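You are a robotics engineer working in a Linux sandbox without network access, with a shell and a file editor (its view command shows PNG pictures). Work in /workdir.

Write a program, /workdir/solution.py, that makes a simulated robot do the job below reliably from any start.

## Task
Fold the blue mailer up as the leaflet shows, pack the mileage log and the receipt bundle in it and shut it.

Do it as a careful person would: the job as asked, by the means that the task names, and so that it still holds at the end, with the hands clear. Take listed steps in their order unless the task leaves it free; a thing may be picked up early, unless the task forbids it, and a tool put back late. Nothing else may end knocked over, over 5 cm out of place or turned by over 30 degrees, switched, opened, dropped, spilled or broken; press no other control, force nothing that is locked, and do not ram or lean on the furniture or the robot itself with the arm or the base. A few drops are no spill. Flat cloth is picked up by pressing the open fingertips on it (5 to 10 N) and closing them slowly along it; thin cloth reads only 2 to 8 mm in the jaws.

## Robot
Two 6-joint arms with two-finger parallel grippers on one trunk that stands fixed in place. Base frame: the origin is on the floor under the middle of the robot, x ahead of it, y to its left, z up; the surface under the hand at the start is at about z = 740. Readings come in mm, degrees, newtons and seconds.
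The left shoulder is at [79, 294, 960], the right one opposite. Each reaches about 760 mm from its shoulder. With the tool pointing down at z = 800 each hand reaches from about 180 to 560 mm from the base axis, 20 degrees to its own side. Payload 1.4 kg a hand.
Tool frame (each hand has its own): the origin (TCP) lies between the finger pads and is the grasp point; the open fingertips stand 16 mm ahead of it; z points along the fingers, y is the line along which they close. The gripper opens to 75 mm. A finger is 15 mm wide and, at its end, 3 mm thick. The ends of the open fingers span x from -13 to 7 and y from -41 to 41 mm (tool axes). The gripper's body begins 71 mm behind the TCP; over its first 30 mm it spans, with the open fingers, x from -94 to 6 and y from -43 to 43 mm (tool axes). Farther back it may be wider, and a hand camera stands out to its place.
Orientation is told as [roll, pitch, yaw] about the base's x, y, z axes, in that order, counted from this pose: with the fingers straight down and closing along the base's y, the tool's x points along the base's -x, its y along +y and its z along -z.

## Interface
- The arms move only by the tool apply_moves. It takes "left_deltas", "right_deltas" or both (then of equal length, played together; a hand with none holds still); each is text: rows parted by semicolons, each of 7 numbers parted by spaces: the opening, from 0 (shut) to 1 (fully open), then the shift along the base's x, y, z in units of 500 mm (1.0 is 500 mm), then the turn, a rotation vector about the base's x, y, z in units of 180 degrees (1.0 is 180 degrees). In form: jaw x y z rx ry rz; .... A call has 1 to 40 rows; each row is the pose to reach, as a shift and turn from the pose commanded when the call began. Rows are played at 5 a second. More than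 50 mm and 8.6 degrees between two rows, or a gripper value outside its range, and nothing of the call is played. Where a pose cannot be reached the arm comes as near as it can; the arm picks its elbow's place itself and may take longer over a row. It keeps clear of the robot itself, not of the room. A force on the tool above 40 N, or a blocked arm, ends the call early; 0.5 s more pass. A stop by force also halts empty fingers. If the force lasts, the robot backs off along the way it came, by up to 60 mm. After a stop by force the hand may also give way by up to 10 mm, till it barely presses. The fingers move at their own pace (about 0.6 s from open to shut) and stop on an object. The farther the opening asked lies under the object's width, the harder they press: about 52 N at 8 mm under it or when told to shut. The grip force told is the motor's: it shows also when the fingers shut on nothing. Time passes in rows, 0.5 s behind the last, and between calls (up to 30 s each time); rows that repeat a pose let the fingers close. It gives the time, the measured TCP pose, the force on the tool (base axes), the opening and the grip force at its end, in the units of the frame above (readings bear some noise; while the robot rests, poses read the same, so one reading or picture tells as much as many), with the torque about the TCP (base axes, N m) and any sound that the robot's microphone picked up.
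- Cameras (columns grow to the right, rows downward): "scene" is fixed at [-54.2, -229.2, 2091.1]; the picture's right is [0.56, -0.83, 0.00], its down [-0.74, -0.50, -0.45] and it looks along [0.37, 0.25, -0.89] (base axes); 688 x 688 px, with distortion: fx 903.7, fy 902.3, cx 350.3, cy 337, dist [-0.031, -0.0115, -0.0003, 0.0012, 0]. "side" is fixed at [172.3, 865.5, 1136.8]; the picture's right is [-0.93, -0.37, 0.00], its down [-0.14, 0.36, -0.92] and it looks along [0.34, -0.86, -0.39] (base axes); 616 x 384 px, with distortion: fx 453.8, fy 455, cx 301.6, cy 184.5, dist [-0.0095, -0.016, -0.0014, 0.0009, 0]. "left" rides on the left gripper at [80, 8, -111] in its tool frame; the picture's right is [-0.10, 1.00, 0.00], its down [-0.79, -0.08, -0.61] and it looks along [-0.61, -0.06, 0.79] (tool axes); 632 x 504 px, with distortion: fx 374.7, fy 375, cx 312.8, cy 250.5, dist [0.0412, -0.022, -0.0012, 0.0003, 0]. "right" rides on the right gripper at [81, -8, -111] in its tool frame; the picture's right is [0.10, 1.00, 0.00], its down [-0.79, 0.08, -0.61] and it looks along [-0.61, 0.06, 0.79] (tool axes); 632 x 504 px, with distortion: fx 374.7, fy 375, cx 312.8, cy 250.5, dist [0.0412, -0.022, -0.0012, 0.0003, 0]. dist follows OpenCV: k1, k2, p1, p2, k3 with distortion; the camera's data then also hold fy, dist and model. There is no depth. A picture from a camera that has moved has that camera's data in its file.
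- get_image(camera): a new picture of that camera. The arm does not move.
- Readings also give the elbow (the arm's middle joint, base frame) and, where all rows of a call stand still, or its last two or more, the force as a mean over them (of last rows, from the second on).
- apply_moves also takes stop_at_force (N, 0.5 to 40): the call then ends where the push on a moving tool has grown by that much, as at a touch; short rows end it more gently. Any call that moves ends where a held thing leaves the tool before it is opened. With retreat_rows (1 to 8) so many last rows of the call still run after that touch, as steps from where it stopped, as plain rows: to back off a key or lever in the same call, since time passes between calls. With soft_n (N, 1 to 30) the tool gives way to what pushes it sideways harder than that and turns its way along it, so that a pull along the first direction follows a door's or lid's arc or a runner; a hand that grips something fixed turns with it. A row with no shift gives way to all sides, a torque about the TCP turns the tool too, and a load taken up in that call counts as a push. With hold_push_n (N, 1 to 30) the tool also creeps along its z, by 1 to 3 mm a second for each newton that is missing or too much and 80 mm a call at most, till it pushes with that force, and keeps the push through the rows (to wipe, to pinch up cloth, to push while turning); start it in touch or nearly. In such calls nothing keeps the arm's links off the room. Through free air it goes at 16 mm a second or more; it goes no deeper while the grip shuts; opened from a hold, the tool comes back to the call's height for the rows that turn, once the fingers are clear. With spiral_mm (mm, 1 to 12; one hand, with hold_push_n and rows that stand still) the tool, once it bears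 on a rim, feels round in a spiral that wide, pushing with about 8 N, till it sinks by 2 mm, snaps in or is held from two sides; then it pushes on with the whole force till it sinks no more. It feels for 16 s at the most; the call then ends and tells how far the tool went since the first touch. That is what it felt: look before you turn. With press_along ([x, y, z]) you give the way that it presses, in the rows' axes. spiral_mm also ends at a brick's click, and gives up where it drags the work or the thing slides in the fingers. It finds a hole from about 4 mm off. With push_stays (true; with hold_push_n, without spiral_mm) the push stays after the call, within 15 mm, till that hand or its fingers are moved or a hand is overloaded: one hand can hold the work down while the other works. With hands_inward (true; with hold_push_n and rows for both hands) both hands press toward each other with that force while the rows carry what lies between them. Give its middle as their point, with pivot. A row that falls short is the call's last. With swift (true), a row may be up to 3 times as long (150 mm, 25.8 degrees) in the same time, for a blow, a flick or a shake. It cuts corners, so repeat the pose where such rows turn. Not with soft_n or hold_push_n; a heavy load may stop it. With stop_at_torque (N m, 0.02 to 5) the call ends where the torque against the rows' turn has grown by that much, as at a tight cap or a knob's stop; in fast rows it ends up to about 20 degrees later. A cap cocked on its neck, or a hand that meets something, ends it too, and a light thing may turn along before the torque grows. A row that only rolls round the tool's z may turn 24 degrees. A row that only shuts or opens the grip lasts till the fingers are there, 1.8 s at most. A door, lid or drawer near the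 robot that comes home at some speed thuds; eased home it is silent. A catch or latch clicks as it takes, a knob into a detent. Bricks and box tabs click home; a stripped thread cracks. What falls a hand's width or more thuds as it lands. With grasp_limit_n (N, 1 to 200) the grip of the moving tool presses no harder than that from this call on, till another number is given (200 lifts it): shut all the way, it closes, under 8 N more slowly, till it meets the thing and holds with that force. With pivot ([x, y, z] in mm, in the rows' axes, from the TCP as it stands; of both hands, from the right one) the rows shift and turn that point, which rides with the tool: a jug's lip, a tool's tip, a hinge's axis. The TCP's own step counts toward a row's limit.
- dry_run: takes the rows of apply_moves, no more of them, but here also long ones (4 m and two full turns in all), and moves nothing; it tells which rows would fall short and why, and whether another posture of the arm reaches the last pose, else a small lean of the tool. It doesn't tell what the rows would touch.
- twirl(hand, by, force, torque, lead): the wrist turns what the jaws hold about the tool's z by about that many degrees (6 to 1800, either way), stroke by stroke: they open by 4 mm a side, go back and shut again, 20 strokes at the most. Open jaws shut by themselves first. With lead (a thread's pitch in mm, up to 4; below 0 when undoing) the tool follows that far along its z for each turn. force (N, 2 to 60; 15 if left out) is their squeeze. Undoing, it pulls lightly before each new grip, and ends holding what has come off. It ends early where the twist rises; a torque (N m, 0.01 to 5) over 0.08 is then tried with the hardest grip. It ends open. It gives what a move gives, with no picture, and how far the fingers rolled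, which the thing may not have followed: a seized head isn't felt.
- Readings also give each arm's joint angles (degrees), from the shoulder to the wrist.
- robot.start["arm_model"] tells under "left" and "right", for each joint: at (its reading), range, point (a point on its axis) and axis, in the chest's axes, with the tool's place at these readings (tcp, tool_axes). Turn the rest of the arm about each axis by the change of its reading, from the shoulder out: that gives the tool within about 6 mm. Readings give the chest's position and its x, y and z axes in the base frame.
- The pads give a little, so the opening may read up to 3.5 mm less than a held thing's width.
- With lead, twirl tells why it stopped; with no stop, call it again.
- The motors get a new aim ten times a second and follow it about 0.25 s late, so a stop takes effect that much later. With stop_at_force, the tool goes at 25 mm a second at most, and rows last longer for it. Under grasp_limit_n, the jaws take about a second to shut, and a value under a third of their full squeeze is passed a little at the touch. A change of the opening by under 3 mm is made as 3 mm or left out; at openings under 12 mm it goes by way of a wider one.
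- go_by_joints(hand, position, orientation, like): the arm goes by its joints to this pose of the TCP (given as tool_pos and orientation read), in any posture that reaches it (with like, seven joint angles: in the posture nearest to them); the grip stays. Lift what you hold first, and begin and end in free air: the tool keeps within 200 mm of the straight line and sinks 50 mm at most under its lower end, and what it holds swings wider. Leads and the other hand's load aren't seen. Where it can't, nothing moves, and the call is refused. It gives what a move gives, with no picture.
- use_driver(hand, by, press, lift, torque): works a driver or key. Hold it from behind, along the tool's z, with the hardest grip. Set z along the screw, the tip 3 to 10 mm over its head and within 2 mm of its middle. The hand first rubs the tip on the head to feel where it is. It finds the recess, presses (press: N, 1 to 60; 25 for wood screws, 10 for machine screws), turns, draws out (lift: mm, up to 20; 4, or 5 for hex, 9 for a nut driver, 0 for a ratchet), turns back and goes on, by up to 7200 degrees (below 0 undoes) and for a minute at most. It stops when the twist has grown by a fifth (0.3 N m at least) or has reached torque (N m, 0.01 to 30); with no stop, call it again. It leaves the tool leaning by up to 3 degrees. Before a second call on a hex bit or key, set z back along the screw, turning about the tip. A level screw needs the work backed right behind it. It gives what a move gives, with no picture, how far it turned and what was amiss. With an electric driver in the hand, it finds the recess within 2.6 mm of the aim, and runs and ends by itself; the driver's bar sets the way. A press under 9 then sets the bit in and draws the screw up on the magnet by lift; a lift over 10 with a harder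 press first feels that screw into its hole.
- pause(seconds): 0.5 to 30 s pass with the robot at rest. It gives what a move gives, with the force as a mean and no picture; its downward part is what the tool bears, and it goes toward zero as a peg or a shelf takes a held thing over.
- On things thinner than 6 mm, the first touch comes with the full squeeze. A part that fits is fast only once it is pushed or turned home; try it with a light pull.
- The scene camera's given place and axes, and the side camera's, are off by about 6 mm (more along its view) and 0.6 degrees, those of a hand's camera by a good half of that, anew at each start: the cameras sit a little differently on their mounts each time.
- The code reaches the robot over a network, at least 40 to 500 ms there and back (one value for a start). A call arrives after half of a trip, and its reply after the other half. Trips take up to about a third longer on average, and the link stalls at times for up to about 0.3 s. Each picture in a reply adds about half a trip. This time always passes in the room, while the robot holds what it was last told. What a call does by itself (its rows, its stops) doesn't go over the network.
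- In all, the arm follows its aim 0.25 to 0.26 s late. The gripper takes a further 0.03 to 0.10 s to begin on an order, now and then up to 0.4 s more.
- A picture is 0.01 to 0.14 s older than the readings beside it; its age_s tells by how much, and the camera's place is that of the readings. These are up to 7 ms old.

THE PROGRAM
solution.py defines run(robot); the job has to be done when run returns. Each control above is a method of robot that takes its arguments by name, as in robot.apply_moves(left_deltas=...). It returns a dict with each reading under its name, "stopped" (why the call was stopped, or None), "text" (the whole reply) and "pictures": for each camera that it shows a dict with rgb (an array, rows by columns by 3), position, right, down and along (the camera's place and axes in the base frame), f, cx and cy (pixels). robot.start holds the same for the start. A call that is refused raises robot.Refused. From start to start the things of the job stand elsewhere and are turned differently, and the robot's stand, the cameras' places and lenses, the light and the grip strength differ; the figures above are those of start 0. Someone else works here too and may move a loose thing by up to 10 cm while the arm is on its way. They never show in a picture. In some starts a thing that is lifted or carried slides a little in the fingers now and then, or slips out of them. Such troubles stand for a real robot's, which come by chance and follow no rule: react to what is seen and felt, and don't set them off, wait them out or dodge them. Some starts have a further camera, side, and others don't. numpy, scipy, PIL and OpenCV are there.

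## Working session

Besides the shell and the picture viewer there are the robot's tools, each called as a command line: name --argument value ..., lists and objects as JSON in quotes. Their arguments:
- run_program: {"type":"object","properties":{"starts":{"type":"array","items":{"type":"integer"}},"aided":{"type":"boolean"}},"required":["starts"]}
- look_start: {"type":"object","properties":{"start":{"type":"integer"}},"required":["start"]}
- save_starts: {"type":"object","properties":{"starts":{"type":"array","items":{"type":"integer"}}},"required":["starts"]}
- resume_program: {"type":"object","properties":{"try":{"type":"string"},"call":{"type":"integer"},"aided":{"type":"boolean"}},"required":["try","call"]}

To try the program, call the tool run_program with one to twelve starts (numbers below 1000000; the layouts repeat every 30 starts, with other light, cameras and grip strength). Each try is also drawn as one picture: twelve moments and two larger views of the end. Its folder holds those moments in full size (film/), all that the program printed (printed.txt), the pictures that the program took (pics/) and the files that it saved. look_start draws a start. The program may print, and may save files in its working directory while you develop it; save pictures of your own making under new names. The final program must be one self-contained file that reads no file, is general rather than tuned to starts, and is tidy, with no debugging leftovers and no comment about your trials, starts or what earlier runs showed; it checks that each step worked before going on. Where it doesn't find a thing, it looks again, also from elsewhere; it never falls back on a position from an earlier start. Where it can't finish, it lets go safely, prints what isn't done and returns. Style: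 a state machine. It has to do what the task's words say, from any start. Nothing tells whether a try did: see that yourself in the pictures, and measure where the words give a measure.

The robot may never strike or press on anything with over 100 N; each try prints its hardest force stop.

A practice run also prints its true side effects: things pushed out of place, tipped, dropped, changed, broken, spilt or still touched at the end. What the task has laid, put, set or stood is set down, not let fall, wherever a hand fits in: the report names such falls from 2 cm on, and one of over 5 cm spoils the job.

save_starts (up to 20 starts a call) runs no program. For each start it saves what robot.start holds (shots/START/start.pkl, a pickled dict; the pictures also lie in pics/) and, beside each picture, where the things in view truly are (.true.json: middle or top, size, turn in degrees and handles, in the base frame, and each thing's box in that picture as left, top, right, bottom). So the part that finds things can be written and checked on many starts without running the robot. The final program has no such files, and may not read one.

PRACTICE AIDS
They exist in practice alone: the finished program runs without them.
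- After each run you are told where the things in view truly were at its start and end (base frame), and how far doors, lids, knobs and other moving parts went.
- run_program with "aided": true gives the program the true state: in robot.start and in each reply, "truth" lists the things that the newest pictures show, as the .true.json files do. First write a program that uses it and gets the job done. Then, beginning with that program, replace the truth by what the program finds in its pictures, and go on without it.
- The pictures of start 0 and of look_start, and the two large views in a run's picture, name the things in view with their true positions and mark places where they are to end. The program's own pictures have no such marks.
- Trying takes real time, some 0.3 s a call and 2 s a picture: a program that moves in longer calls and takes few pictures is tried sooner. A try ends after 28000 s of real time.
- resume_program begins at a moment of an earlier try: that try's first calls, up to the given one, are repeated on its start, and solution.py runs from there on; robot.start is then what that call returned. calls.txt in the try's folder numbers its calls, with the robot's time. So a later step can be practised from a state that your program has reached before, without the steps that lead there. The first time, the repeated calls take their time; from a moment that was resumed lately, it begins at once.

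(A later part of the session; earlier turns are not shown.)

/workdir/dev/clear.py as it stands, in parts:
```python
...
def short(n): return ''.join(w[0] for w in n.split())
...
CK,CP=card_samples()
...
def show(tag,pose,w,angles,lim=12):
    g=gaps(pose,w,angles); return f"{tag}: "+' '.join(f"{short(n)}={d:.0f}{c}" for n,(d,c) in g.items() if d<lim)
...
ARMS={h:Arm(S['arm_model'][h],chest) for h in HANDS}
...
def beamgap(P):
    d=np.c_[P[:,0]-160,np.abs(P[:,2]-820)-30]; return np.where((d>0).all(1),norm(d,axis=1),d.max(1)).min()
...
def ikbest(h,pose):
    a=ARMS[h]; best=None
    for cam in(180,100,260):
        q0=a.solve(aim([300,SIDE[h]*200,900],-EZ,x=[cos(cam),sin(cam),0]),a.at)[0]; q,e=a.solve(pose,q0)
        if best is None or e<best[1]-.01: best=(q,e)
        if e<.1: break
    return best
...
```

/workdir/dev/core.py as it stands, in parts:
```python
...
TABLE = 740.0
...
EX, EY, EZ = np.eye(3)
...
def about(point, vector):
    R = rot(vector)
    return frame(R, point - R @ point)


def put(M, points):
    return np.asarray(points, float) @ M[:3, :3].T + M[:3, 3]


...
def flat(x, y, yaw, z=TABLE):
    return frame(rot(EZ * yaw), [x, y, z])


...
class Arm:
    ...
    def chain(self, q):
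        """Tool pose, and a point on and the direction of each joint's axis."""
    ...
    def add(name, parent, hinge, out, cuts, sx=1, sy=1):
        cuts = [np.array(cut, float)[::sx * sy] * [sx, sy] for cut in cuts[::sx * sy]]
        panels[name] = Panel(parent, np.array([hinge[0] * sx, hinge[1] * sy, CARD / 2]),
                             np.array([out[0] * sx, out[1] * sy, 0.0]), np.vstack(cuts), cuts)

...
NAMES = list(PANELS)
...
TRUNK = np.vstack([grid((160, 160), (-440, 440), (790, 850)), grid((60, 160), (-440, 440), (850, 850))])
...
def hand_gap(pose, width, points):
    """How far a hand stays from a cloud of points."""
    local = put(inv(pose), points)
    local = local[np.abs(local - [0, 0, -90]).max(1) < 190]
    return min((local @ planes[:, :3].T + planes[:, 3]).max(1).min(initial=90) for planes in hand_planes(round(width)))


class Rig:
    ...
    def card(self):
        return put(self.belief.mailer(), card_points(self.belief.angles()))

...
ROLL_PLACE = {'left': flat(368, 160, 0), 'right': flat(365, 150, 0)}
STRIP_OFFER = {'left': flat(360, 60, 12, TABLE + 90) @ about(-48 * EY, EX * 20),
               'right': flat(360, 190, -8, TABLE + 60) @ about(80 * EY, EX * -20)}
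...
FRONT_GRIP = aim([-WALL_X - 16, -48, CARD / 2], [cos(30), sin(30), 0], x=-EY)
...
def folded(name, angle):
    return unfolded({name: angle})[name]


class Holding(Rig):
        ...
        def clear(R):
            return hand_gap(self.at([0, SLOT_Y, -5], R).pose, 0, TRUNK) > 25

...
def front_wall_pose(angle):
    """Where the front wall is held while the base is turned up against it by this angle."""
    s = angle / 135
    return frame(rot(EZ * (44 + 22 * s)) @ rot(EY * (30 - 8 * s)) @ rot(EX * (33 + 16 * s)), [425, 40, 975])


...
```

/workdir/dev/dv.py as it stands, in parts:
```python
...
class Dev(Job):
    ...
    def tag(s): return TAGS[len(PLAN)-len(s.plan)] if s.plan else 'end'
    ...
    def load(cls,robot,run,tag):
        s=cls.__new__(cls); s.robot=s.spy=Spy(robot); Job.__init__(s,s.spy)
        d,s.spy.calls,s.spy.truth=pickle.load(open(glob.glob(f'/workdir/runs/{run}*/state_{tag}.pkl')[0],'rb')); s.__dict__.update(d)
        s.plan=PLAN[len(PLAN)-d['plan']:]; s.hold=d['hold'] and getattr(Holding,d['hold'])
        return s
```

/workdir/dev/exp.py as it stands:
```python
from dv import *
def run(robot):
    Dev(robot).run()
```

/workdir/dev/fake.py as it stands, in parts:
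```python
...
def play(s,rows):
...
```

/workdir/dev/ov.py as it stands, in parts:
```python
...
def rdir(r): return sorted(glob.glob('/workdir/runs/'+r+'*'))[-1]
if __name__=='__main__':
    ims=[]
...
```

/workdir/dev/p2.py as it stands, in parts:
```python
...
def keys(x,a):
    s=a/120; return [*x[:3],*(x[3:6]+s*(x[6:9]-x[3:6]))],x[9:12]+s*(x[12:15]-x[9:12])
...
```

```bash
cd /workdir; ls runs/091_start21 | head -60 | tr '\n' ' '; python3 dev/sheet.py -r 091_start21 -s 17 25 -n 3 -w 450
```

```text
calls.txt film film.png log.txt pics printed.txt snap_001_scene.pkl snap_002_left.pkl snap_003_left.pkl snap_004_left.pkl snap_005_right.pkl snap_006_right.pkl snap_007_right.pkl snap_008_scene.pkl snap_009_scene.pkl snap_010_left.pkl snap_011_left.pkl snap_012_scene.pkl snap_013_left.pkl snap_014_scene.pkl snap_015_scene.pkl snap_016_scene.pkl snap_017_left.pkl snap_018_scene.pkl snap_019_scene.pkl snap_020_scene.pkl snap_021_left.pkl snap_022_left.pkl snap_023_left.pkl snap_024_left.pkl snap_025_scene.pkl snap_026_scene.pkl snap_027_left.pkl snap_028_left.pkl snap_029_scene.pkl snap_030_left.pkl snap_031_scene.pkl snap_032_scene.pkl snap_033_left.pkl snap_034_right.pkl snap_035_side.pkl snap_036_scene.pkl snap_037_left.pkl snap_038_right.pkl snap_039_side.pkl snap_040_scene.pkl snap_041_left.pkl snap_042_right.pkl snap_043_side.pkl snap_044_scene.pkl snap_045_left.pkl snap_046_right.pkl snap_047_side.pkl snap_048_scene.pkl snap_049_left.pkl snap_050_right.pkl snap_051_side.pkl solution.py state_pre_bw.pkl state_pre_fw.pkl /workdir/runs/091_start21
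```

View /workdir/pics/v.png

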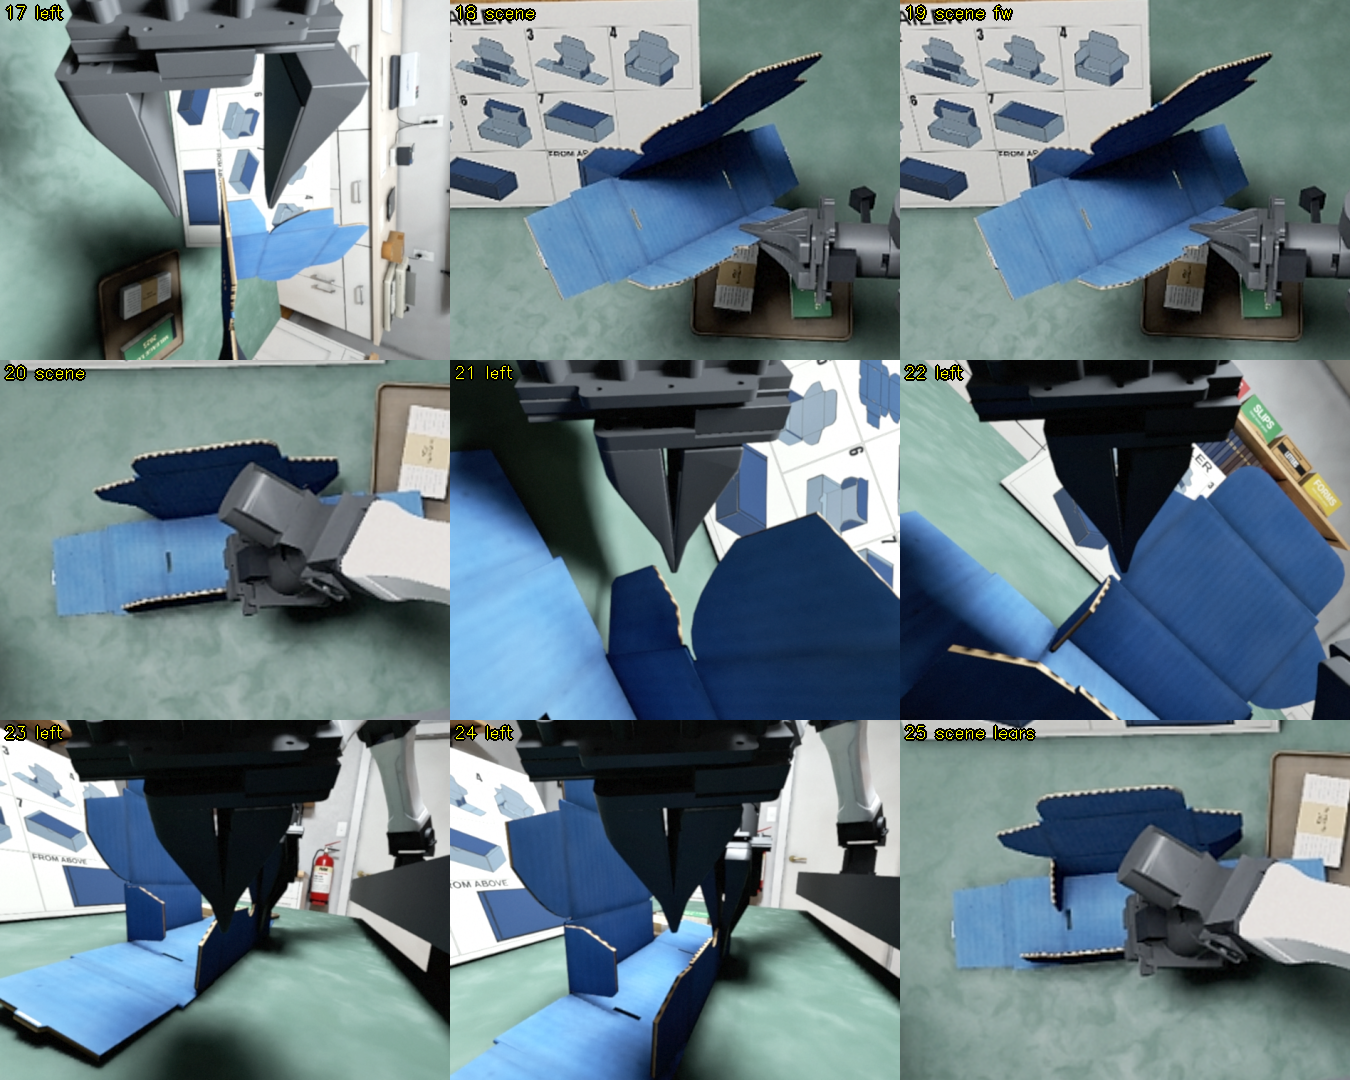

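```bash
cd /workdir; python3 - <<'E'
import json,glob,numpy as np
for s in range(30):
    T={}
    for f in glob.glob(f'shots/{s}/pics/*.true.json'):
        d=json.load(open(f)); 
        for t in (d if isinstance(d,list) else d.get('things',d)): T[t['name']]=t
    if s==0: print(T.keys()); print(T.get('records tray')); print(T.get('mailer leaflet'))
    o=f'{s:2d} '
    for n in ('blue mailer','records tray','mileage log','receipt bundle','mailer leaflet'):
        t=T.get(n)
        o+=f"{n.split()[-1]} {np.round(t['centre'][:2]).astype(int).tolist()} {t['yaw']:.0f} | " if t else '- | '
    print(o)
E
```

```text
dict_keys(['blue mailer', 'mileage log', 'blue mailer inside', 'receipt bundle', 'blue mailer front wall', 'blue mailer back wall', 'blue mailer right outer wall', 'blue mailer right front ear', 'blue mailer left outer wall', 'blue mailer right back ear', 'blue mailer left front ear', 'blue mailer right wall top', 'blue mailer left back ear', 'blue mailer left wall top', 'blue mailer right inner wall', 'blue mailer lid'])
None
None
 0 mailer [359, 214] -68 | - | log [499, -200] -160 | bundle [471, -104] -169 | - | 
 1 mailer [264, 173] -101 | tray [308, -186] -123 | log [350, -213] -119 | bundle [266, -159] -128 | - | 
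 2 mailer [271, 93] -75 | - | log [469, -384] -115 | bundle [381, -336] -124 | - | 
 3 mailer [390, 187] -76 | - | log [455, -292] -152 | bundle [415, -201] -161 | - | 
 4 mailer [269, 81] -62 | tray [385, -266] 170 | log [377, -315] 174 | bundle [394, -216] 165 | - | 
 5 mailer [296, 148] -56 | - | log [379, -169] -4 | bundle [365, -268] -13 | - | 
 6 mailer [276, 177] -83 | - | log [407, -218] 10 | bundle [417, -318] 1 | - | 
 7 mailer [392, 230] -62 | - | log [460, -196] -175 | bundle [458, -96] 176 | - | 
 8 mailer [240, 17] -102 | - | log [404, -377] -123 | bundle [325, -316] -132 | - | 
 9 mailer [334, 235] -114 | - | log [305, -260] -172 | bundle [298, -160] 179 | - | 
10 mailer [243, 183] -57 | - | log [364, -192] -113 | bundle [274, -148] -122 | - | 
11 mailer [358, 183] -57 | - | log [468, -152] 28 | bundle [508, -244] 19 | - | 
12 mailer [392, 59] -96 | - | log [505, -246] 102 | bundle [605, -232] 93 | - | 
13 mailer [295, 96] -113 | - | log [427, -276] 10 | bundle [438, -375] 1 | - | 
14 mailer [242, 129] -105 | tray [341, -276] 54 | log [301, -246] 58 | bundle [381, -306] 49 | - | 
15 mailer [291, 132] -111 | tray [350, -149] -115 | log [395, -170] -111 | bundle [305, -128] -120 | - | 
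16 mailer [379, -19] -63 | - | log [396, -375] 102 | bundle [495, -360] 93 | - | 
17 mailer [277, 133] -118 | tray [311, -185] 54 | log [271, -155] 58 | bundle [351, -214] 49 | - | 
18 mailer [243, 121] -85 | - | log [384, -210] 105 | bundle [483, -191] 96 | - | 
19 mailer [253, 153] -91 | - | log [266, -293] 123 | bundle [353, -244] 114 | - | 
20 mailer [389, 226] -56 | - | log [447, -178] 111 | bundle [543, -149] 102 | - | 
21 mailer [259, 240] -75 | - | log [419, -141] 174 | bundle [437, -43] 165 | - | 
22 mailer [277, 63] -90 | - | log [375, -273] 90 | bundle [475, -280] 81 | - | 
23 mailer [269, 270] -62 | tray [314, -125] 16 | log [300, -77] 20 | bundle [327, -173] 11 | - | 
24 mailer [250, 293] -90 | tray [321, -144] -1 | log [322, -94] 3 | bundle [320, -194] -6 | - | 
25 mailer [244, 129] -89 | - | log [391, -274] 5 | bundle [393, -374] -4 | - | 
26 mailer [305, 40] -84 | tray [392, -319] 176 | log [389, -369] -180 | bundle [396, -269] 171 | - | 
27 mailer [377, 93] -98 | - | log [536, -284] -127 | bundle [461, -219] -136 | - | 
28 mailer [359, 185] -76 | - | log [508, -163] 8 | bundle [514, -262] -1 | - | 
29 mailer [325, 24] -96 | tray [370, -359] -52 | log [409, -327] -48 | bundle [331, -390] -57 | - | 
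```

```bash
cd /workdir; sed -n 62,86p runs/091_start21/calls.txt | cut -c1-150; grep -l 'leant' runs/*/log.txt | head -20; grep -h 'leant' runs/*/log.txt | cut -c1-120 | tail -20; cat dev/fake.py
```

```text
62 140.7 s get_image
63 141.3 s get_image
64 142.5 s apply_moves
65 143.3 s apply_moves
66 143.5 s get_image
67 147.2 s apply_moves
68 147.3 s get_image
69 150.6 s apply_moves
70 152.2 s apply_moves
71 153.7 s apply_moves
72 156.6 s apply_moves
73 158.2 s apply_moves
74 163.9 s apply_moves
75 169.5 s pause
76 172.6 s apply_moves
77 174.2 s apply_moves
78 176.3 s apply_moves
79 179.6 s apply_moves
80 179.7 s get_image
81 180.2 s get_image
82 186.8 s apply_moves
83 188.7 s apply_moves
84 188.8 s get_image
85 192.7 s apply_moves
86 192.9 s get_image
runs/091_start21/log.txt
   >> 163.9 ['the right forearm leant on something, up to 9 N']
"""kinematic dry run of exp.run: python3 fake.py [start]"""
import dv,os,sys,core,numpy as np,pickle,time
from core import *
import clear
N=int(sys.argv[1]) if len(sys.argv)>1 else 27
class Fake:
    class Refused(Exception): pass
    def pause(s,**k): return s.start
    go_by_joints=pause
    start=pickle.load(open(f'/workdir/shots/{N}/start.pkl','rb'))
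import json
TR={t['name']:t for f in __import__('glob').glob(f'/workdir/shots/{N}/pics/*.true.json') for t in json.load(open(f))['things']}
import inspect
def STEP(): return [f.function for f in inspect.stack(0) if f.filename.endswith('core.py') and f.function not in ('move','go','grip','carry','go_any','play','relax')][0]
def STEP0(): return sys._getframe(2).f_code.co_name
def play(s,rows):
    for h in rows[0]:
        prev=s.told[h].pose; part=[r[h] for r in rows]
        for pose,w,q in part:
            d=apart(prev,pose); prev=pose
            if d[0]>49 or d[1]>8.5: print('BIG ROW',d)
            if clear.margin(h,q)<2: print('LIMIT',STEP(),h,np.argmin(np.minimum(q-s.arms[h].limits[:,0],s.arms[h].limits[:,1]-q)))
            if hand_gap(pose,w,TRUNK)<20: print('TRUNK',STEP(),h,round(hand_gap(pose,w,TRUNK)/4)*4)
            X=put(pose,hand_points(round(w)))
            if h==s.holder and s.held is not None:
                C=put(pose@s.held@inv(unfolded(s.belief.angles())[s.belief.root]),card_points(s.belief.angles())); X=np.vstack([X,C])
                if clear.beamgap(C)<14: print('CARD-BEAM',STEP(),round(clear.beamgap(C)))
            X=X[X[:,1]>-40]
            if len(X) and len(s.room):
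                d=(s.room[:,0].min()+.65*(X[:,2]-TABLE)-X[:,0]).min()*.84
                if d<5: print('LEAFLET',STEP(),h,round(d/5)*5)
        if os.environ.get('VERB') and STEP() in os.environ['VERB'].split(','):
            for pose,w,q in part[::2]+part[-1:]: print('    ',STEP(),h[0],q.round().astype(int),clear.show('',inv(s.belief.mailer())@s.belief.tool(h,q),w,s.belief.angles(),8))
        s.told[h]=part[-1]
    if s.held is not None: s.belief.put_root(s.tool(s.holder)@s.held)
    s.reading['t']+=len(part)*.2+.8; return len(rows),None
def rep(s,tag,*a,**k):
    B=inv(s.belief.mailer()); o=f'{tag} t={s.reading["t"]:.0f}'
    for h in HANDS:
        w=s.goal[h]
        if norm((B@w.pose)[:3,3])<260: o+=f"  {h[0].upper()} {put(B@w.pose,TIP)} q{s.told[h].joints.round().astype(int)}"+clear.show('',B@w.pose,w.width,s.belief.angles(),5)
    print(o,'gap %.0f'%clear.handgap(*s.told['left'][:2],*s.told['right'][:2]))
D=dv.Dev; D.play=play; D.snap=D.say=rep; D.peek=D.save=D.trust=lambda *a,**k:None; D.picture=lambda *a,**k:None
D.look=lambda *a,**k:Sighting(100,100)
D.tool=lambda s,h:s.goal[h].pose if hasattr(s,'goal') else s.read_pose(h); D.joints=lambda s,h:s.told[h].joints if hasattr(s,'told') else Rig.joints(s,h)
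def wd(s,h):
    if not hasattr(s,'told'): return 75
    return 0 if STEP0()=='take_by_slot' else max(2.,s.told[h].width)
D.width=wd
D.tip_on_mailer=lambda s,h,point=TIP:put(inv(s.belief.mailer())@s.tool(h),point)-[0,0,3*(abs(put(inv(s.belief.mailer())@s.tool(h),TIP)[1])>74)]
Belief.fit=lambda *a,**k:Sighting(100,100); Belief.after=lambda s,*a:(s,Sighting(100,100)); Belief.see_fingertips=lambda *a:None; Belief.camera=lambda *a:None
m=TR['blue mailer']; core.find_outline=lambda *a:flat(*m['centre'][:2],m['yaw']+90)
Fake.start['right_gripper_force']=30
D.see_item=lambda s,c,it,*a,**k:flat(*TR[it.name]['centre'][:2],TR[it.name]['yaw'],744)
_seat=D.seat_tab
def seat(s,h): _seat(s,h); s.clicks+=1
D.seat_tab=seat
dv.FAKE=True
import exp; exp.FAKE=True; t=time.time(); exp.run(Fake()); print('cpu',round(time.time()-t,1))
```

```bash
cd /workdir/dev; cat clear.py; VERB=turn_front_wall python3 fake.py 21 | grep turn_front | cut -c1-170 | head -40
```

```text
from core import *
from scipy.spatial import ConvexHull
import pickle,functools
np.set_printoptions(precision=1,suppress=True,linewidth=200)
def short(n): return ''.join(w[0] for w in n.split())
def card_samples(step=5):
    g=np.stack(np.meshgrid(np.arange(-102,242,step),np.arange(-200,201,step)),-1).reshape(-1,2).astype(float)
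    k=panel_at(g); P=np.c_[g[k!=255],np.full((k!=255).sum(),1.5)]
    return np.r_[k[k!=255],EDGE_PANEL],np.vstack([P,EDGE_PLACE])
CK,CP=card_samples()
def card(angles):
    po=unfolded(angles); S=np.array([po[n] for n in NAMES])[CK]
    return np.einsum('nij,nj->ni',S[:,:3,:3],CP)+S[:,:3,3]
@functools.cache
def planes(w): return [np.unique(ConvexHull(h).equations.round(4),axis=0) for h in hand_hulls(w)]
def gaps(pose,w,angles):
    P=put(inv(pose),card(angles)); D=np.array([(P@e[:,:3].T+e[:,3]).max(1) for e in planes(round(w))])-1.5
    out={n:(D[:,CK==k].min(),'ffbmc'[D[:,CK==k].min(1).argmin()]) for k,n in enumerate(NAMES)}

    return out
def show(tag,pose,w,angles,lim=12):
    g=gaps(pose,w,angles); return f"{tag}: "+' '.join(f"{short(n)}={d:.0f}{c}" for n,(d,c) in g.items() if d<lim)
S=pickle.load(open('/workdir/shots/27/start.pkl','rb')); chest=np.array(S['chest position']).round()
ARMS={h:Arm(S['arm_model'][h],chest) for h in HANDS}
def ik(h,pose,q=None):
    a=ARMS[h]
    if q is None: q=a.solve(aim([300,SIDE[h]*200,900],-EZ,x=-EX),a.at)[0]
    q,e=a.solve(pose,q); return q,e
def box(x,y,yaw): return frame(rot(EZ*yaw),[x,y,TABLE])
def draw(items,angles,size=330):
    """items: list of (pose,w)"""
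    tiles=[]
    for R in (np.array([[0,-1,0],[-1,0,0]]),np.array([[1,0,0],[0,0,-1]]),np.array([[0,-1,0],[0,0,-1]])):
        im=np.full((size,size,3),255,np.uint8); k=size/460; o=np.array([size/2,size*.6 if R[1,0] else size*.85])
        f=lambda P:(P@R.T*k+o).astype(np.int32)
        po=unfolded(angles)
        for n in NAMES: cv2.polylines(im,[f(put(po[n],np.c_[PANELS[n].outline,0*PANELS[n].outline[:,0]+1.5]))],True,(200,80,0),1,cv2.LINE_AA)
        for (pose,w),c in zip(items,((0,0,200),(0,130,0),(0,0,0))):
            for h in hand_hulls(w): cv2.polylines(im,[cv2.convexHull(f(put(pose,h)))],True,c,1,cv2.LINE_AA)
        tiles.append(im)
    return np.hstack(tiles)
def lean(tilt,az,cam):
    """tool leaning by tilt toward azimuth az (0 = +X, 90 = +Y), camera toward azimuth cam"""
    return rot(tilt*np.array([-sin(az),cos(az),0]))@aim([0,0,0],-EZ,x=[cos(cam),sin(cam),0])[:3,:3]
def at(p,R,a=TIP): return frame(R,np.array(p,float)-R@a)

def hull_points(w,step=12):
    out=[]
    for h in hand_hulls(w):
        c=ConvexHull(h)
        for t in c.simplices:
            for i,j in((0,1),(1,2),(2,0)):
                a,b=h[t[i]],h[t[j]]; n=max(1,int(norm(b-a)/step)); out+=[a+(b-a)*k/n for k in range(n+1)]
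    return np.unique(np.round(out),axis=0)
hull_points=functools.cache(hull_points)
def handgap(A,wa,B,wb):
    g=1e9
    for (P,w),(Q,v) in(((A,wa),(B,wb)),((B,wb),(A,wa))):
        X=put(inv(Q)@P,hull_points(round(w))); g=min(g,min((X@e[:,:3].T+e[:,3]).max(1).min() for e in planes(round(v))))
    return g
def beamgap(P):
    d=np.c_[P[:,0]-160,np.abs(P[:,2]-820)-30]; return np.where((d>0).all(1),norm(d,axis=1),d.max(1)).min()
def margin(h,q): l=ARMS[h].limits; return np.minimum(q-l[:,0],l[:,1]-q).min()
def ikbest(h,pose):
    a=ARMS[h]; best=None
    for cam in(180,100,260):
        q0=a.solve(aim([300,SIDE[h]*200,900],-EZ,x=[cos(cam),sin(cam),0]),a.at)[0]; q,e=a.solve(pose,q0)
        if best is None or e<best[1]-.01: best=(q,e)
        if e<.1: break
    return best
def report(tag,B,angles,lim=15,**hands):
    """hands: name=(pose in the box frame, width)"""
    o=f'{tag}'
    for h,(P,w) in hands.items():
        q,e=ikbest(h,B@P); bg=beamgap(put(B@P,hull_points(round(w))))
        o+=f" |{h[0].upper()} q{q.round().astype(int)}"+(f' ERR{e:.0f}' if e>.5 else '')+(f' beam{bg:.0f}' if bg<30 else '')+show('',P,w,angles,lim).replace('T=','t=')
    if len(hands)==2: o+=f" |gap {handgap(*hands['left'],*hands['right']):.0f}"
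    C=put(B,card(angles)); print(o+f" |card x{C[:,0].min():.0f}..{C[:,0].max():.0f} z{C[:,2].min():.0f}")
     turn_front_wall r [ 24  -2 144 -36  45 -59] : fw=-2f rfe=2f
     turn_front_wall r [ 23  -1 144 -39  43 -58] : fw=-2f rfe=-1f
     turn_front_wall r [ 22   1 144 -41  40 -57] : b=6f fw=-2f rfe=-2f
     turn_front_wall r [ 21   2 144 -43  38 -56] : b=5f fw=-3f rfe=-2f
     turn_front_wall r [ 20   4 144 -46  36 -54] : b=4f fw=-3f rfe=-2f
     turn_front_wall r [ 19   6 143 -48  34 -53] : b=3f fw=-4f rfe=-2f
     turn_front_wall r [ 18   8 143 -51  32 -51] : b=3f fw=-4f rfe=-3f
     turn_front_wall r [ 18  10 143 -54  30 -50] : b=3f fw=-5f rfe=-3f
     turn_front_wall r [ 17  12 142 -57  28 -48] : b=1f fw=-6f rfe=-4f
     turn_front_wall r [ 16  14 141 -60  26 -45] : b=-1f fw=-6f rfe=-5f
     turn_front_wall r [ 16  16 141 -63  24 -43] : b=-2f fw=-7f rfe=-5f
     turn_front_wall r [ 15  18 140 -67  23 -40] : b=-2f fw=-8f rfe=-6f row=6f
     turn_front_wall r [ 15  19 140 -68  22 -39] : b=-2f fw=-8f rfe=-7f row=5f
     turn_front_wall l [ -1 -11 124  29  38  74] : low=-1f lwt=-3f liw=-10f
     turn_front_wall l [  1 -11 121  31  40  66] : low=4f lwt=2f liw=-10f
     turn_front_wall l [  3 -11 117  33  43  59] : low=7f lwt=5f liw=-5f
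     turn_front_wall l [  5 -11 114  35  46  51] : liw=1f
     turn_front_wall l [  8 -11 110  37  50  44] : liw=5f
     turn_front_wall l [ 10 -11 107  39  53  37] : liw=7b
     turn_front_wall l [ 14 -10 104  41  57  30] : 
     turn_front_wall l [ 17 -10 100  43  61  23] : 
     turn_front_wall l [21 -9 97 45 65 16] : 
     turn_front_wall l [25 -9 94 47 69  9] : 
     turn_front_wall l [29 -8 92 49 73  2] : 
     turn_front_wall l [32 -7 90 50 77 -4] : 
     turn_front_wall l [34 -7 89 51 78 -7] : 
     turn_front_wall r [ 15  18 140 -67  23 -40] : b=6f fw=-2f l=-12m tf=-14m rfe=5f rlw=-9m
     turn_front_wall r [ 16  16 141 -63  24 -43] : fw=-2f l=-10m tf=-16m rlw=-8m
     turn_front_wall r [ 16  14 141 -60  26 -45] : fw=-3f l=-8m tf=-18m rlw=-6m
     turn_front_wall r [ 17  12 142 -57  28 -48] : fw=-4f l=-7m tf=-20m rlw=-5m
     turn_front_wall r [ 18  10 143 -54  30 -49] : fw=-5f l=-5m tf=-21m rlw=-4m
     turn_front_wall r [ 18   8 143 -52  31 -51] : fw=-5f l=-4m tf=-21m rlw=-3m
     turn_front_wall r [ 19   7 143 -50  32 -52] : fw=-6f l=-4m tf=-21m rlw=-2m
     turn_front_wall l [32 -7 90 50 77 -4] : low=-1f lwt=-3f liw=-10f
     turn_front_wall l [29 -8 92 49 73  2] : low=5f lwt=3f liw=-9f
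     turn_front_wall l [25 -9 95 47 69  9] : lwt=7f liw=-2f
     turn_front_wall l [21 -9 97 45 65 16] : liw=5f
     turn_front_wall l [ 17 -10 100  43  61  22] : 
     turn_front_wall l [ 14 -10 103  42  57  29] : 
     turn_front_wall l [ 13 -11 105  41  56  32] : 
```

```bash
cd /workdir; ls runs/091_start21/film; grep -n 'fw\]\|look 1[78]' runs/091_start21/log.txt | cut -c1-100; python3 - <<'E'
from PIL import Image
im=Image.open('/workdir/runs/091_start21/film.png'); print(im.size)
E
```

```text
00_0s.png
01_45s.png
02_78s.png
03_114s.png
04_152s.png
05_200s.png
06_244s.png
07_329s.png
08_459s.png
09_563s.png
10_638s.png
11_721s.png
13:  look 17 left 124/126 at [425.7  34.6 965.9] 44 tilt 44 bw=87 lbe=-36 rbe=-36 | TRUE box [428, 3
15:  look 18 scene 234/258 at [ 447.5   15.5 1011.6] 17 tilt 43 fw=60 bw=82 lbe=-36 rbe=-36 | TRUE b
16:[fw] t=180 box [450, 19, 1013] 33 tilt 43 fw=60 bw=83 l=-1 lfe=-1 lbe=-37 rbe=-37
(1280, 1000)
```

```bash
cd /workdir/dev; cat > fa.py <<'E'
from core import *
import clear
np.set_printoptions(precision=0,suppress=True,linewidth=200)
arm=clear.ARMS['right']
def seg(P,a,b):
    t=np.clip((P-a)@(b-a)/max(1e-6,(b-a)@(b-a)),0,1); return norm(P-a-t[:,None]*(b-a),axis=1)
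for bw in (83,87):
  for a in (90,105,112,118):
    F=front_wall_pose(a); T=F@FRONT_GRIP; q,e=clear.ikbest('right',T)
    B=F@inv(folded('front wall',a)); ang={'front wall':a,'back wall':bw,'left back ear':-36,'right back ear':-36}
    C=put(B,clear.card(ang)); M,pts,ax=arm.chain(q)
    o=f'bw {bw} a {a} '
    for i in range(2,5):
        d=seg(C,pts[i],pts[i+1]); k=d.argmin(); o+=f' | link{i} {d[k]:.0f} {clear.short(NAMES[clear.CK[k]])}'
    print(o,clear.show('',inv(B)@T,0,ang,25),'beam',min(clear.beamgap(np.linspace(pts[i],pts[i+1],9)) for i in (2,3,4)).round())
print(pts)
E
python3 fa.py
```

```text
bw 83 a 90  | link2 174 tf | link3 92 tf | link4 92 tf : b=9f fw=-2f rfe=4f beam 214.0
bw 83 a 105  | link2 119 tf | link3 40 tf | link4 40 tf : b=8f fw=-2f tf=24b rfe=4f beam 212.0
bw 83 a 112  | link2 94 tf | link3 17 tf | link4 17 tf : b=7f fw=-2f l=9b tf=6m rfe=4f rlw=15b beam 210.0
bw 83 a 118  | link2 72 tf | link3 9 tf | link4 8 tf : b=6f fw=-2f bw=18b l=-3m tf=-7m rfe=4f rbe=19b rlw=-1m row=24f beam 209.0
bw 87 a 90  | link2 161 tf | link3 79 tf | link4 79 tf : b=9f fw=-2f rfe=4f beam 214.0
bw 87 a 105  | link2 108 tf | link3 28 tf | link4 28 tf : b=8f fw=-2f l=15b tf=15b rfe=4f rlw=21b beam 212.0
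bw 87 a 112  | link2 83 tf | link3 11 tf | link4 11 tf : b=7f fw=-2f bw=24b l=2b tf=-4m rfe=4f rlw=8m beam 210.0
bw 87 a 118  | link2 64 tf | link3 14 tf | link4 10 tf : b=6f fw=-2f bw=14b l=-12m tf=-13m rfe=4f rbe=16b rlw=-10m row=24f beam 209.0
[[  60. -300.  919.]
 [  79. -295.  960.]
 [ 162. -273. 1210.]
 [ 302. -235. 1004.]
 [ 374. -216. 1043.]
 [ 378. -181. 1003.]]
```

```bash
cd /workdir/dev; cat > tray.py <<'E'
from core import *
import json,glob
def tray(s):
    TR={t['name']:t for f in glob.glob(f'/workdir/shots/{s}/pics/*.true.json') for t in json.load(open(f))['things']}
    a,b=TR['mileage log'],TR['receipt bundle']
    return flat(*(np.add(a['centre'],b['centre'])/2)[:2],a['yaw']-4),TR
if __name__=='__main__':
  sz=tray(1)[1]['records tray']; print(sz); sx,sy=np.array(sz['size'][:2])/2
  for s in range(30):
    P,TR=tray(s); C=put(P,[(x,y,0) for x in(-sx,sx) for y in(-sy,sy)]); m=TR['blue mailer']['centre']
    print(s,C[C[:,1].argmax()][:2].round(),'rel',(P[:2,3]-m[:2]).round(),end=' | ')
E
python3 tray.py
```

```text
{'name': 'records tray', 'centre': [308.0, -186.0, 745.0], 'size': [170.0, 220.0, 11.0], 'yaw': -123.0, 'tilt': 0, 'foot_top_z': [740.0, 751.0], 'box': [-10, 40, 53, 241]}
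0 [536. -23.] rel [ 126. -366.] | 1 [262. -55.] rel [  44. -359.] | 2 [ 370. -232.] rel [ 154. -453.] | 3 [ 468. -111.] rel [  45. -434.] | 4 [ 321. -142.] rel [ 116. -346.] | 5 [303. -98.] rel [  76. -366.] | 6 [ 485. -150.] rel [ 136. -445.] | 7 [542. -35.] rel [  67. -376.] | 8 [ 328. -212.] rel [ 124. -364.] | 9 [379. -94.] rel [ -32. -445.] | 10 [260. -44.] rel [  76. -353.] | 11 [521. -63.] rel [ 130. -381.] | 12 [ 652. -140.] rel [ 163. -298.] | 13 [ 506. -207.] rel [ 138. -422.] | 14 [ 302. -143.] rel [  99. -405.] | 15 [286. -25.] rel [  59. -281.] | 16 [ 543. -268.] rel [  66. -348.] | 17 [272. -51.] rel [  34. -318.] | 18 [525. -96.] rel [ 190. -322.] | 19 [ 364. -141.] rel [  56. -422.] | 20 [575. -50.] rel [ 106. -390.] | 21 [363.  31.] rel [ 169. -332.] | 22 [ 321. -184.] rel [ 148. -340.] | 23 [365.   4.] rel [  44. -395.] | 24 [238. -33.] rel [  71. -437.] | 25 [ 475. -213.] rel [ 148. -453.] | 26 [ 315. -203.] rel [  88. -359.] | 27 [ 471. -115.] rel [ 122. -344.] | 28 [588. -97.] rel [ 152. -398.] | 29 [ 404. -224.] rel [  45. -382.] | 
```

```bash
cd /workdir; export S='s/\.0([],])/\1/g; s/(lfe|lbe|rfe|rbe|low|lwt|liw|row|rwt|riw)=[0-9]+ //g'; W=260 ./lg 091 | sed -n '/091_start10/,/091_start13/p' | sed -n '/\[lwing/,$p'; W=260 ./lg 091 | sed -n '/091_start13/,/091_start21/p' | sed -n '/\[lwing/,$p' | head -12;  W=260 ./lg 091 | sed -n '/091_start27/,$p' | sed -n '/\[lwing/,$p'; python3 dev/sheet.py -r 091_start10 -s 80 88 -n 3 -w 450
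```

```text
[lwing] t=748 box [335, 123, 741] -1 tilt 0 fw=90 bw=90 llw=96 rlw=94 riw=86
  look 72 scene 94/118 at [345.3 121.8 741.5] -2 tilt 0 fw=90 bw=91 tf=61 llw=98 rlw=90 | TRUE box [335, 123, 741] -2 tilt 0 fw=90 bw=90 tf=62 llw=96 rlw=94 
  look 73 right 50/71 at [345.  121.9 741.5] -2 tilt 0 fw=90 bw=91 tf=61 llw=99 rlw=90 | TRUE box [335, 123, 741] -2 tilt 0 fw=90 bw=90 tf=62 llw=96 rlw=94 
  look 74 left 65/67 at [345.  122.  741.5] -2 tilt 0 fw=90 bw=90 tf=62 llw=98 rlw=90 | TRUE box [335, 123, 741] -2 tilt 0 bw=90 tf=62 llw=96 rlw=94 
  look 83 right 39/51 at [341.1 129.1 741.5] -1 tilt 0 fw=89 bw=90 l=90 tf=90 llw=96 rlw=90 | TRUE box [329, 131, 741] -1 tilt 0 fw=89 bw=91 l=92 tf=88 llw=96 rlw=94 
  look 84 scene 108/130 at [337.9 129.  741.5] -1 tilt 0 fw=90 bw=92 l=39 tf=98 llw=96 rlw=95 | TRUE box [329, 131, 741] -1 tilt 0 fw=89 bw=91 l=92 tf=88 llw=96 rlw=94 | ERR l-52 tf+10
!! shut work work>work call 360 snap 85
[TROUBLE] t=829 box [329, 131, 741] -1 tilt 0 fw=89 bw=91 l=92 tf=88 rlw=94 riw=86
Trouble in trying to shut the lid: the check fails
  look 89 right 42/74 at [346.7 136.7 741.5] -4 tilt 0 fw=90 bw=95 l=47 tf=93 llw=96 rlw=94 | TRUE box [329, 131, 741] -1 tilt 0 fw=89 bw=91 l=92 tf=88 rlw=94 | ERR l-45
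  look 90 left 19/40 at [344.  133.6 741.5] -5 tilt 0 fw=90 bw=96 l=52 tf=93 llw=96 rlw=94 | TRUE box [329, 131, 741] -1 tilt 0 fw=89 bw=91 l=92 tf=88 rlw=94 | ERR l-39
  look 98 right 69/80 at [328.3 139.8 741.5] 5 tilt 0 fw=87 bw=93 l=90 tf=90 llw=97 rlw=94 | TRUE box [318, 134, 741] 5 tilt 0 fw=89 bw=91 l=92 tf=88 rlw=94 
  look 99 scene 88/116 at [328.7 139.2 741.5] 5 tilt 0 fw=87 bw=95 l=90 tf=90 llw=97 rlw=94 | TRUE box [318, 134, 741] 5 tilt 0 fw=89 bw=91 l=92 tf=88 rlw=94 
[shut] t=896 box [318, 134, 741] 5 tilt 0 fw=89 bw=91 l=92 tf=88 rlw=94 riw=86
The mailer is folded, packed and shut.
search_bw=21 pre_bw=38 pre_fw=64 pre_lears=85 pre_lraise=99 pre_rbw=112 pre_llock=117 pre_rears=148 pre_rraise=162 pre_rlock=177 pre_log=220 pre_bundle=236 pre_rwing=261 pre_tuck=279 pre_lwing=306 pre_shut=331 trouble364=364 pre_shut_366=366 
/workdir/runs/091_start13
[lwing] t=708 box [347, 121, 741] -1 tilt 0 fw=90 bw=90 llw=94 rlw=93 riw=84
  look 78 scene 92/93 at [343.9 118.8 741.5] -2 tilt 0 fw=90 bw=91 tf=45 llw=93 rlw=91 | TRUE box [347, 121, 741] -1 tilt 0 fw=90 bw=90 tf=45 llw=94 rlw=93 
  look 79 right 51/69 at [344.2 118.9 741.5] -2 tilt 0 fw=90 bw=90 tf=45 llw=93 rlw=91 | TRUE box [347, 121, 741] -1 tilt 0 fw=90 bw=90 tf=45 llw=94 rlw=93 
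  look 80 left 67/70 at [344.  119.1 741.5] -2 tilt 0 fw=90 bw=90 tf=45 llw=93 rlw=91 | TRUE box [347, 121, 741] -1 tilt 0 fw=90 bw=90 tf=45 llw=94 rlw=93 
!! shut work work>work>shut_lid>enter_tuck>move>order_for call 353 snap 89
[TROUBLE] t=751 box [327, 134, 741] 4 tilt 0 fw=90 bw=91 l=58 tf=128 llw=94 rlw=93 riw=84
Trouble in trying to shut the lid: the left hand cannot reach [292. 163. 822.]
  look 93 right 55/78 at [327.3 137.6 741.5] 3 tilt 0 fw=87 bw=88 l=58 tf=119 llw=93 rlw=91 | TRUE box [326, 136, 741] 4 tilt 0 fw=90 bw=91 l=31 tf=78 llw=94 rlw=93 | ERR l+27 tf+41
  look 94 left 13/36 at [324.7 134.6 741.5] 2 tilt 0 fw=87 bw=89 l=57 tf=120 llw=93 rlw=91 | TRUE box [326, 136, 741] 4 tilt 0 fw=90 bw=91 l=31 tf=78 llw=94 rlw=93 | ERR l+26 tf+41
   >> 798.3 ["left hand out of reach, approached as far as the arm can: row 1 (row 1: the arm would meet the robot's body; short by 3.0 mm and 2.0 degrees)"]
!! shut work work>work>shut_lid>enter_tuck>move call 385 snap 104
[TROUBLE] t=798 box [305, 140, 741] 12 tilt 0 fw=90 bw=91 l=78 tf=78 llw=94 rlw=94 riw=84
[lwing] t=672 box [350, 119, 741] -1 tilt 0 fw=90 bw=90 llw=90 rlw=89 riw=85
  look 72 scene 64/66 at [345.7 119.8 741.5] -1 tilt 0 fw=89 bw=90 tf=46 llw=88 rlw=87 | TRUE box [350, 119, 741] -1 tilt 0 fw=90 bw=90 tf=46 llw=90 rlw=89 
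  look 73 right 57/64 at [348.1 127.5 741.5] -2 tilt 0 fw=89 bw=90 tf=46 llw=87 rlw=84 | TRUE box [350, 119, 741] -1 tilt 0 fw=90 bw=90 tf=46 llw=90 rlw=89 
  look 74 left 77/87 at [346.6 124.1 741.5] -1 tilt 0 fw=90 bw=90 tf=44 llw=91 rlw=85 | TRUE box [350, 119, 741] -1 tilt 0 fw=90 bw=90 tf=46 llw=90 rlw=89 
  look 83 right 50/51 at [335.7 133.  741.5] 1 tilt 0 fw=87 bw=93 l=90 tf=90 llw=91 rlw=84 | TRUE box [338, 126, 741] 2 tilt 0 fw=89 bw=91 l=91 tf=88 llw=90 rlw=89 
  look 84 scene 87/87 at [330.4 127.  741.5] 2 tilt 0 fw=91 bw=93 l=94 tf=90 llw=91 rlw=84 | TRUE box [338, 126, 741] 2 tilt 0 fw=89 bw=91 l=91 tf=88 llw=90 
[shut] t=749 box [338, 126, 741] 2 tilt 0 fw=89 bw=91 l=91 tf=88 llw=90 rwt=94
The mailer is folded, packed and shut.
search_bw=21 pre_bw=38 pre_fw=61 pre_lears=82 pre_lraise=96 pre_rbw=109 pre_llock=114 pre_rears=147 pre_rraise=161 pre_rlock=176 pre_log=205 pre_bundle=221 pre_rwing=246 pre_tuck=264 pre_lwing=291 pre_shut=316 
/workdir/runs/091_start10
```

View /workdir/pics/v.png

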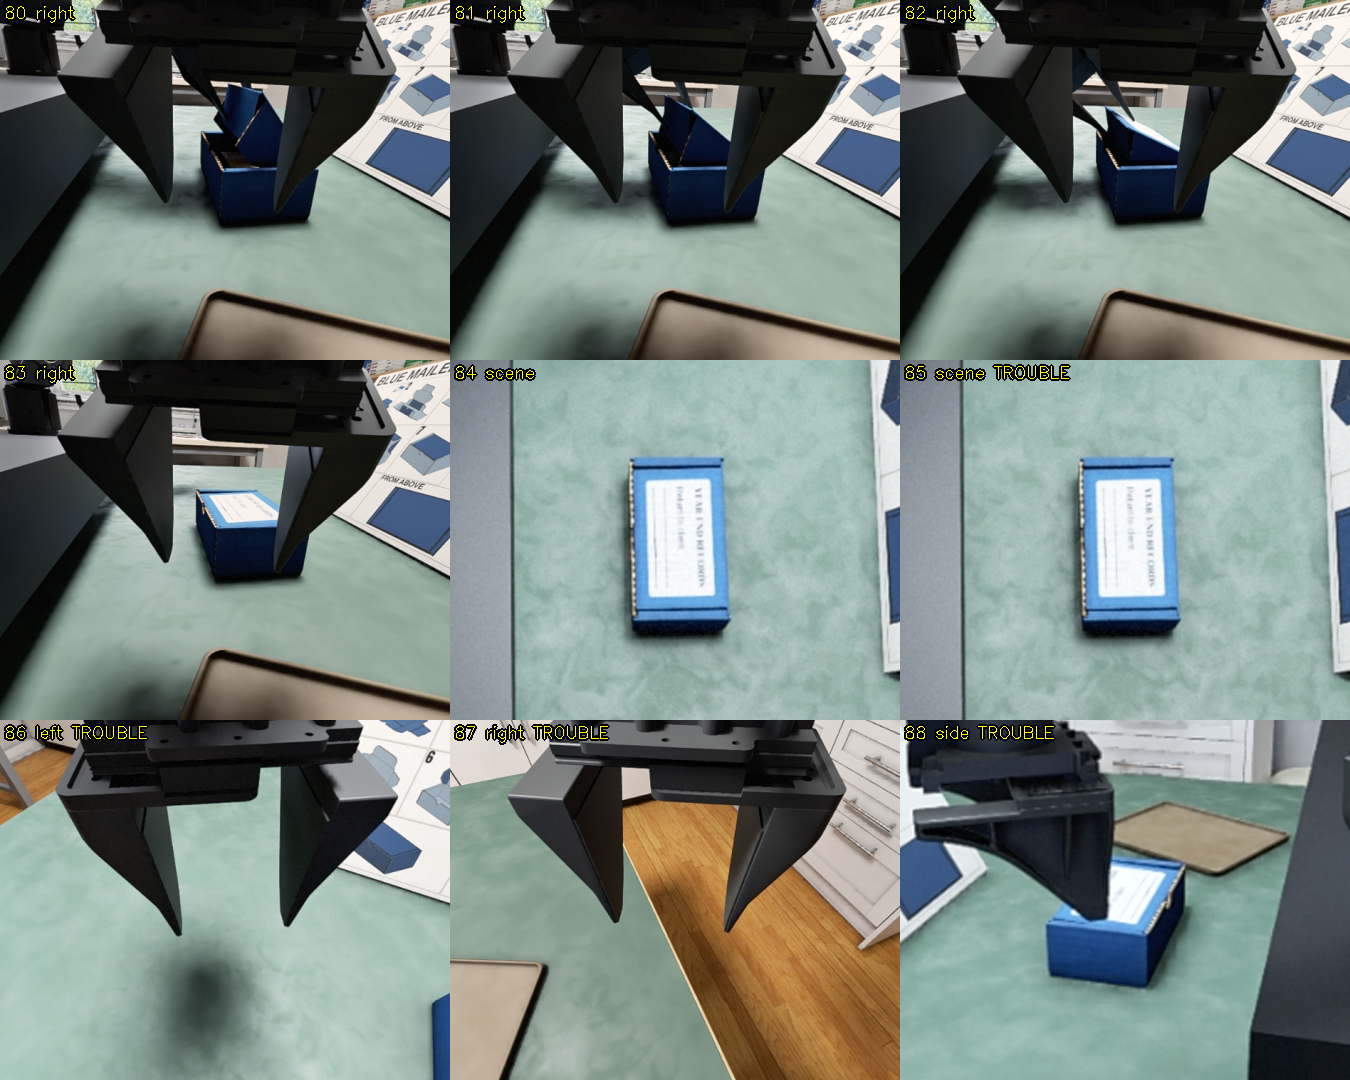

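```bash
cd /workdir/dev; python3 - <<'E'
s=open('fake.py').read()
s=s.replace("            if hand_gap(pose,w,TRUNK)<20","            k=(s.tag(),STEP(),h[0]); L=s.arms[h].limits; m=np.minimum(q-L[:,0],L[:,1]-q); o=MARG.get(k,(99,0,999)); MARG[k]=(*min(o[:2],(m.min(),m.argmin())),min(o[2],q[2]))\n            if hand_gap(pose,w,TRUNK)<20")
s=s.replace("def play(s,rows):","MARG={}\ndef play(s,rows):")
s=s.replace("import exp;","exec(os.environ.get('PRE',''),core.__dict__)\nimport exp;")
s+="\nif os.environ.get('MARG'): print(' | '.join(f'{k[0]} {k[1]} {k[2]} m{v[0]:.0f}(j{v[1]}) e{v[2]:.0f}' for k,v in MARG.items() if k[0] in os.environ['MARG'].split(',') and (v[0]<12 or v[2]<55) and k[1]!='park'))\n"
open('fake.py','w').write(s)
E
python3 -c "
import clear;print(clear.ARMS['left'].limits.T, clear.ARMS['right'].limits.T)"
export MARG=lears,lraise,rbw,llock,rears,rraise,rlock,log,bundle,rwing,tuck,lwing,shut
python3 fake.py 21 | tail -1
PRE="EAR_PLACE['left']=flat(360,245,0); ROLL_PLACE['left']=flat(368,245,0);STRIP_OFFER['left']=flat(360, 120, 12, TABLE + 90) @ about(-48 * EY, EX * 20);PACKING_PLACE=flat(365,150,0)" python3 fake.py 21 | grep -v '^  \| t=' | uniq | tail -8
```

```text
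[[-148.  -88.    2.  -88.    2. -118.]
 [ 173.  118.  175.   88.  178.  118.]] [[-148.  -88.    2.  -88.    2. -118.]
 [ 173.  118.  175.   88.  178.  118.]]
tuck push_round r m11(j3) e39 | tuck push_flap r m26(j3) e50 | shut enter_tuck l m6(j2) e82 | shut press_lid l m8(j2) e126
Trouble in trying to turn in the left ears: the left hand cannot reach [340. 320. 779.]
!! lears work work>work>fold_ears>fold_ear>move>order_for call 5 snap 1
Trouble in trying to turn in the left ears: the left hand cannot reach [340. 320. 779.]
!! lears work work>work>fold_ears>fold_ear>move>order_for call 5 snap 1
Trouble in trying to turn in the left ears: the left hand cannot reach [340. 320. 779.]
Not done: turn in the left ears, raise the left side, right the back wall, lock the left side, turn in the right ears, raise the right side, lock the right side, pack the mileage log, pack the receipt bundle, fold the right wing, fold the tuck flap, fold the left wing, shut the lid
cpu 2.5
lears fold_ear l m7(j5) e104
```

```bash
cd /workdir/dev; cat > scan.sh <<'E'
one(){ IFS=, read x y a <<< "$1"; echo "$1: $(MARG=lears,lraise,rbw,llock,rears PRE="EAR_PLACE['left']=flat($x,$y,$a); ROLL_PLACE['left']=flat($x+8,$y,$a);STRIP_OFFER['left']=flat(360, 120, 12, TABLE + 90) @ about(-48 * EY, EX * 20)" python3 fake.py 21 | grep -v '^  \| t=\|^cpu\|^!!\|The mailer\|lift_blank' | uniq | tail -4 | cut -c1-250 | tr '\n' '#')"; }
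export -f one; echo $@ | tr ' ' '\n' | xargs -P2 -I{} bash -c 'one {}'
E
bash scan.sh 360,165,0 360,245,8 375,245,8 360,245,14 375,245,14 375,245,4 345,245,14 360,230,8
```

```text
360,165,0: LEAFLET press_down right -5#LEAFLET press_down right -10#LEAFLET press_down right -15##
360,245,8: TRUNK roll_strip left 20#TRUNK roll_strip left 16#TRUNK roll_strip left 20#lears fold_ear l m2(j5) e107 | rbw right_back_wall l m8(j3) e65#
375,245,8: LEAFLET press_down right -20#LEAFLET press_down right -25#LEAFLET press_down right -30#lears fold_ear l m4(j5) e107 | rbw right_back_wall l m6(j3) e58#
360,245,14: TRUNK roll_strip left 16#TRUNK roll_strip left 20#TRUNK seat_tab left 20#lears fold_ear l m6(j5) e108#
375,245,4: Trouble in trying to turn in the left ears: the left hand cannot reach [346. 312. 779.]#Not done: turn in the left ears, raise the left side, right the back wall, lock the left side, turn in the right ears, raise the right side, lock the right side, pack the mileage log, pack the receipt bundle, fold the right wing, fold the tuck flap, ##
375,245,14: TRUNK roll_strip left 16#TRUNK roll_strip left 20#TRUNK roll_strip left 16#lraise raise_strip r m26(j2) e50 | lraise press_down r m42(j3) e51 | rears let_go r m40(j3) e50#
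345,245,14: TRUNK press_wall_top left 16#TRUNK press_wall_top left 12#TRUNK press_wall_top left 16#lears fold_ear l m8(j5) e108#
360,230,8: TRUNK roll_strip left 20#TRUNK roll_strip left 16#TRUNK roll_strip left 20#lears fold_ear l m6(j5) e108 | rbw right_back_wall l m11(j3) e69#
```

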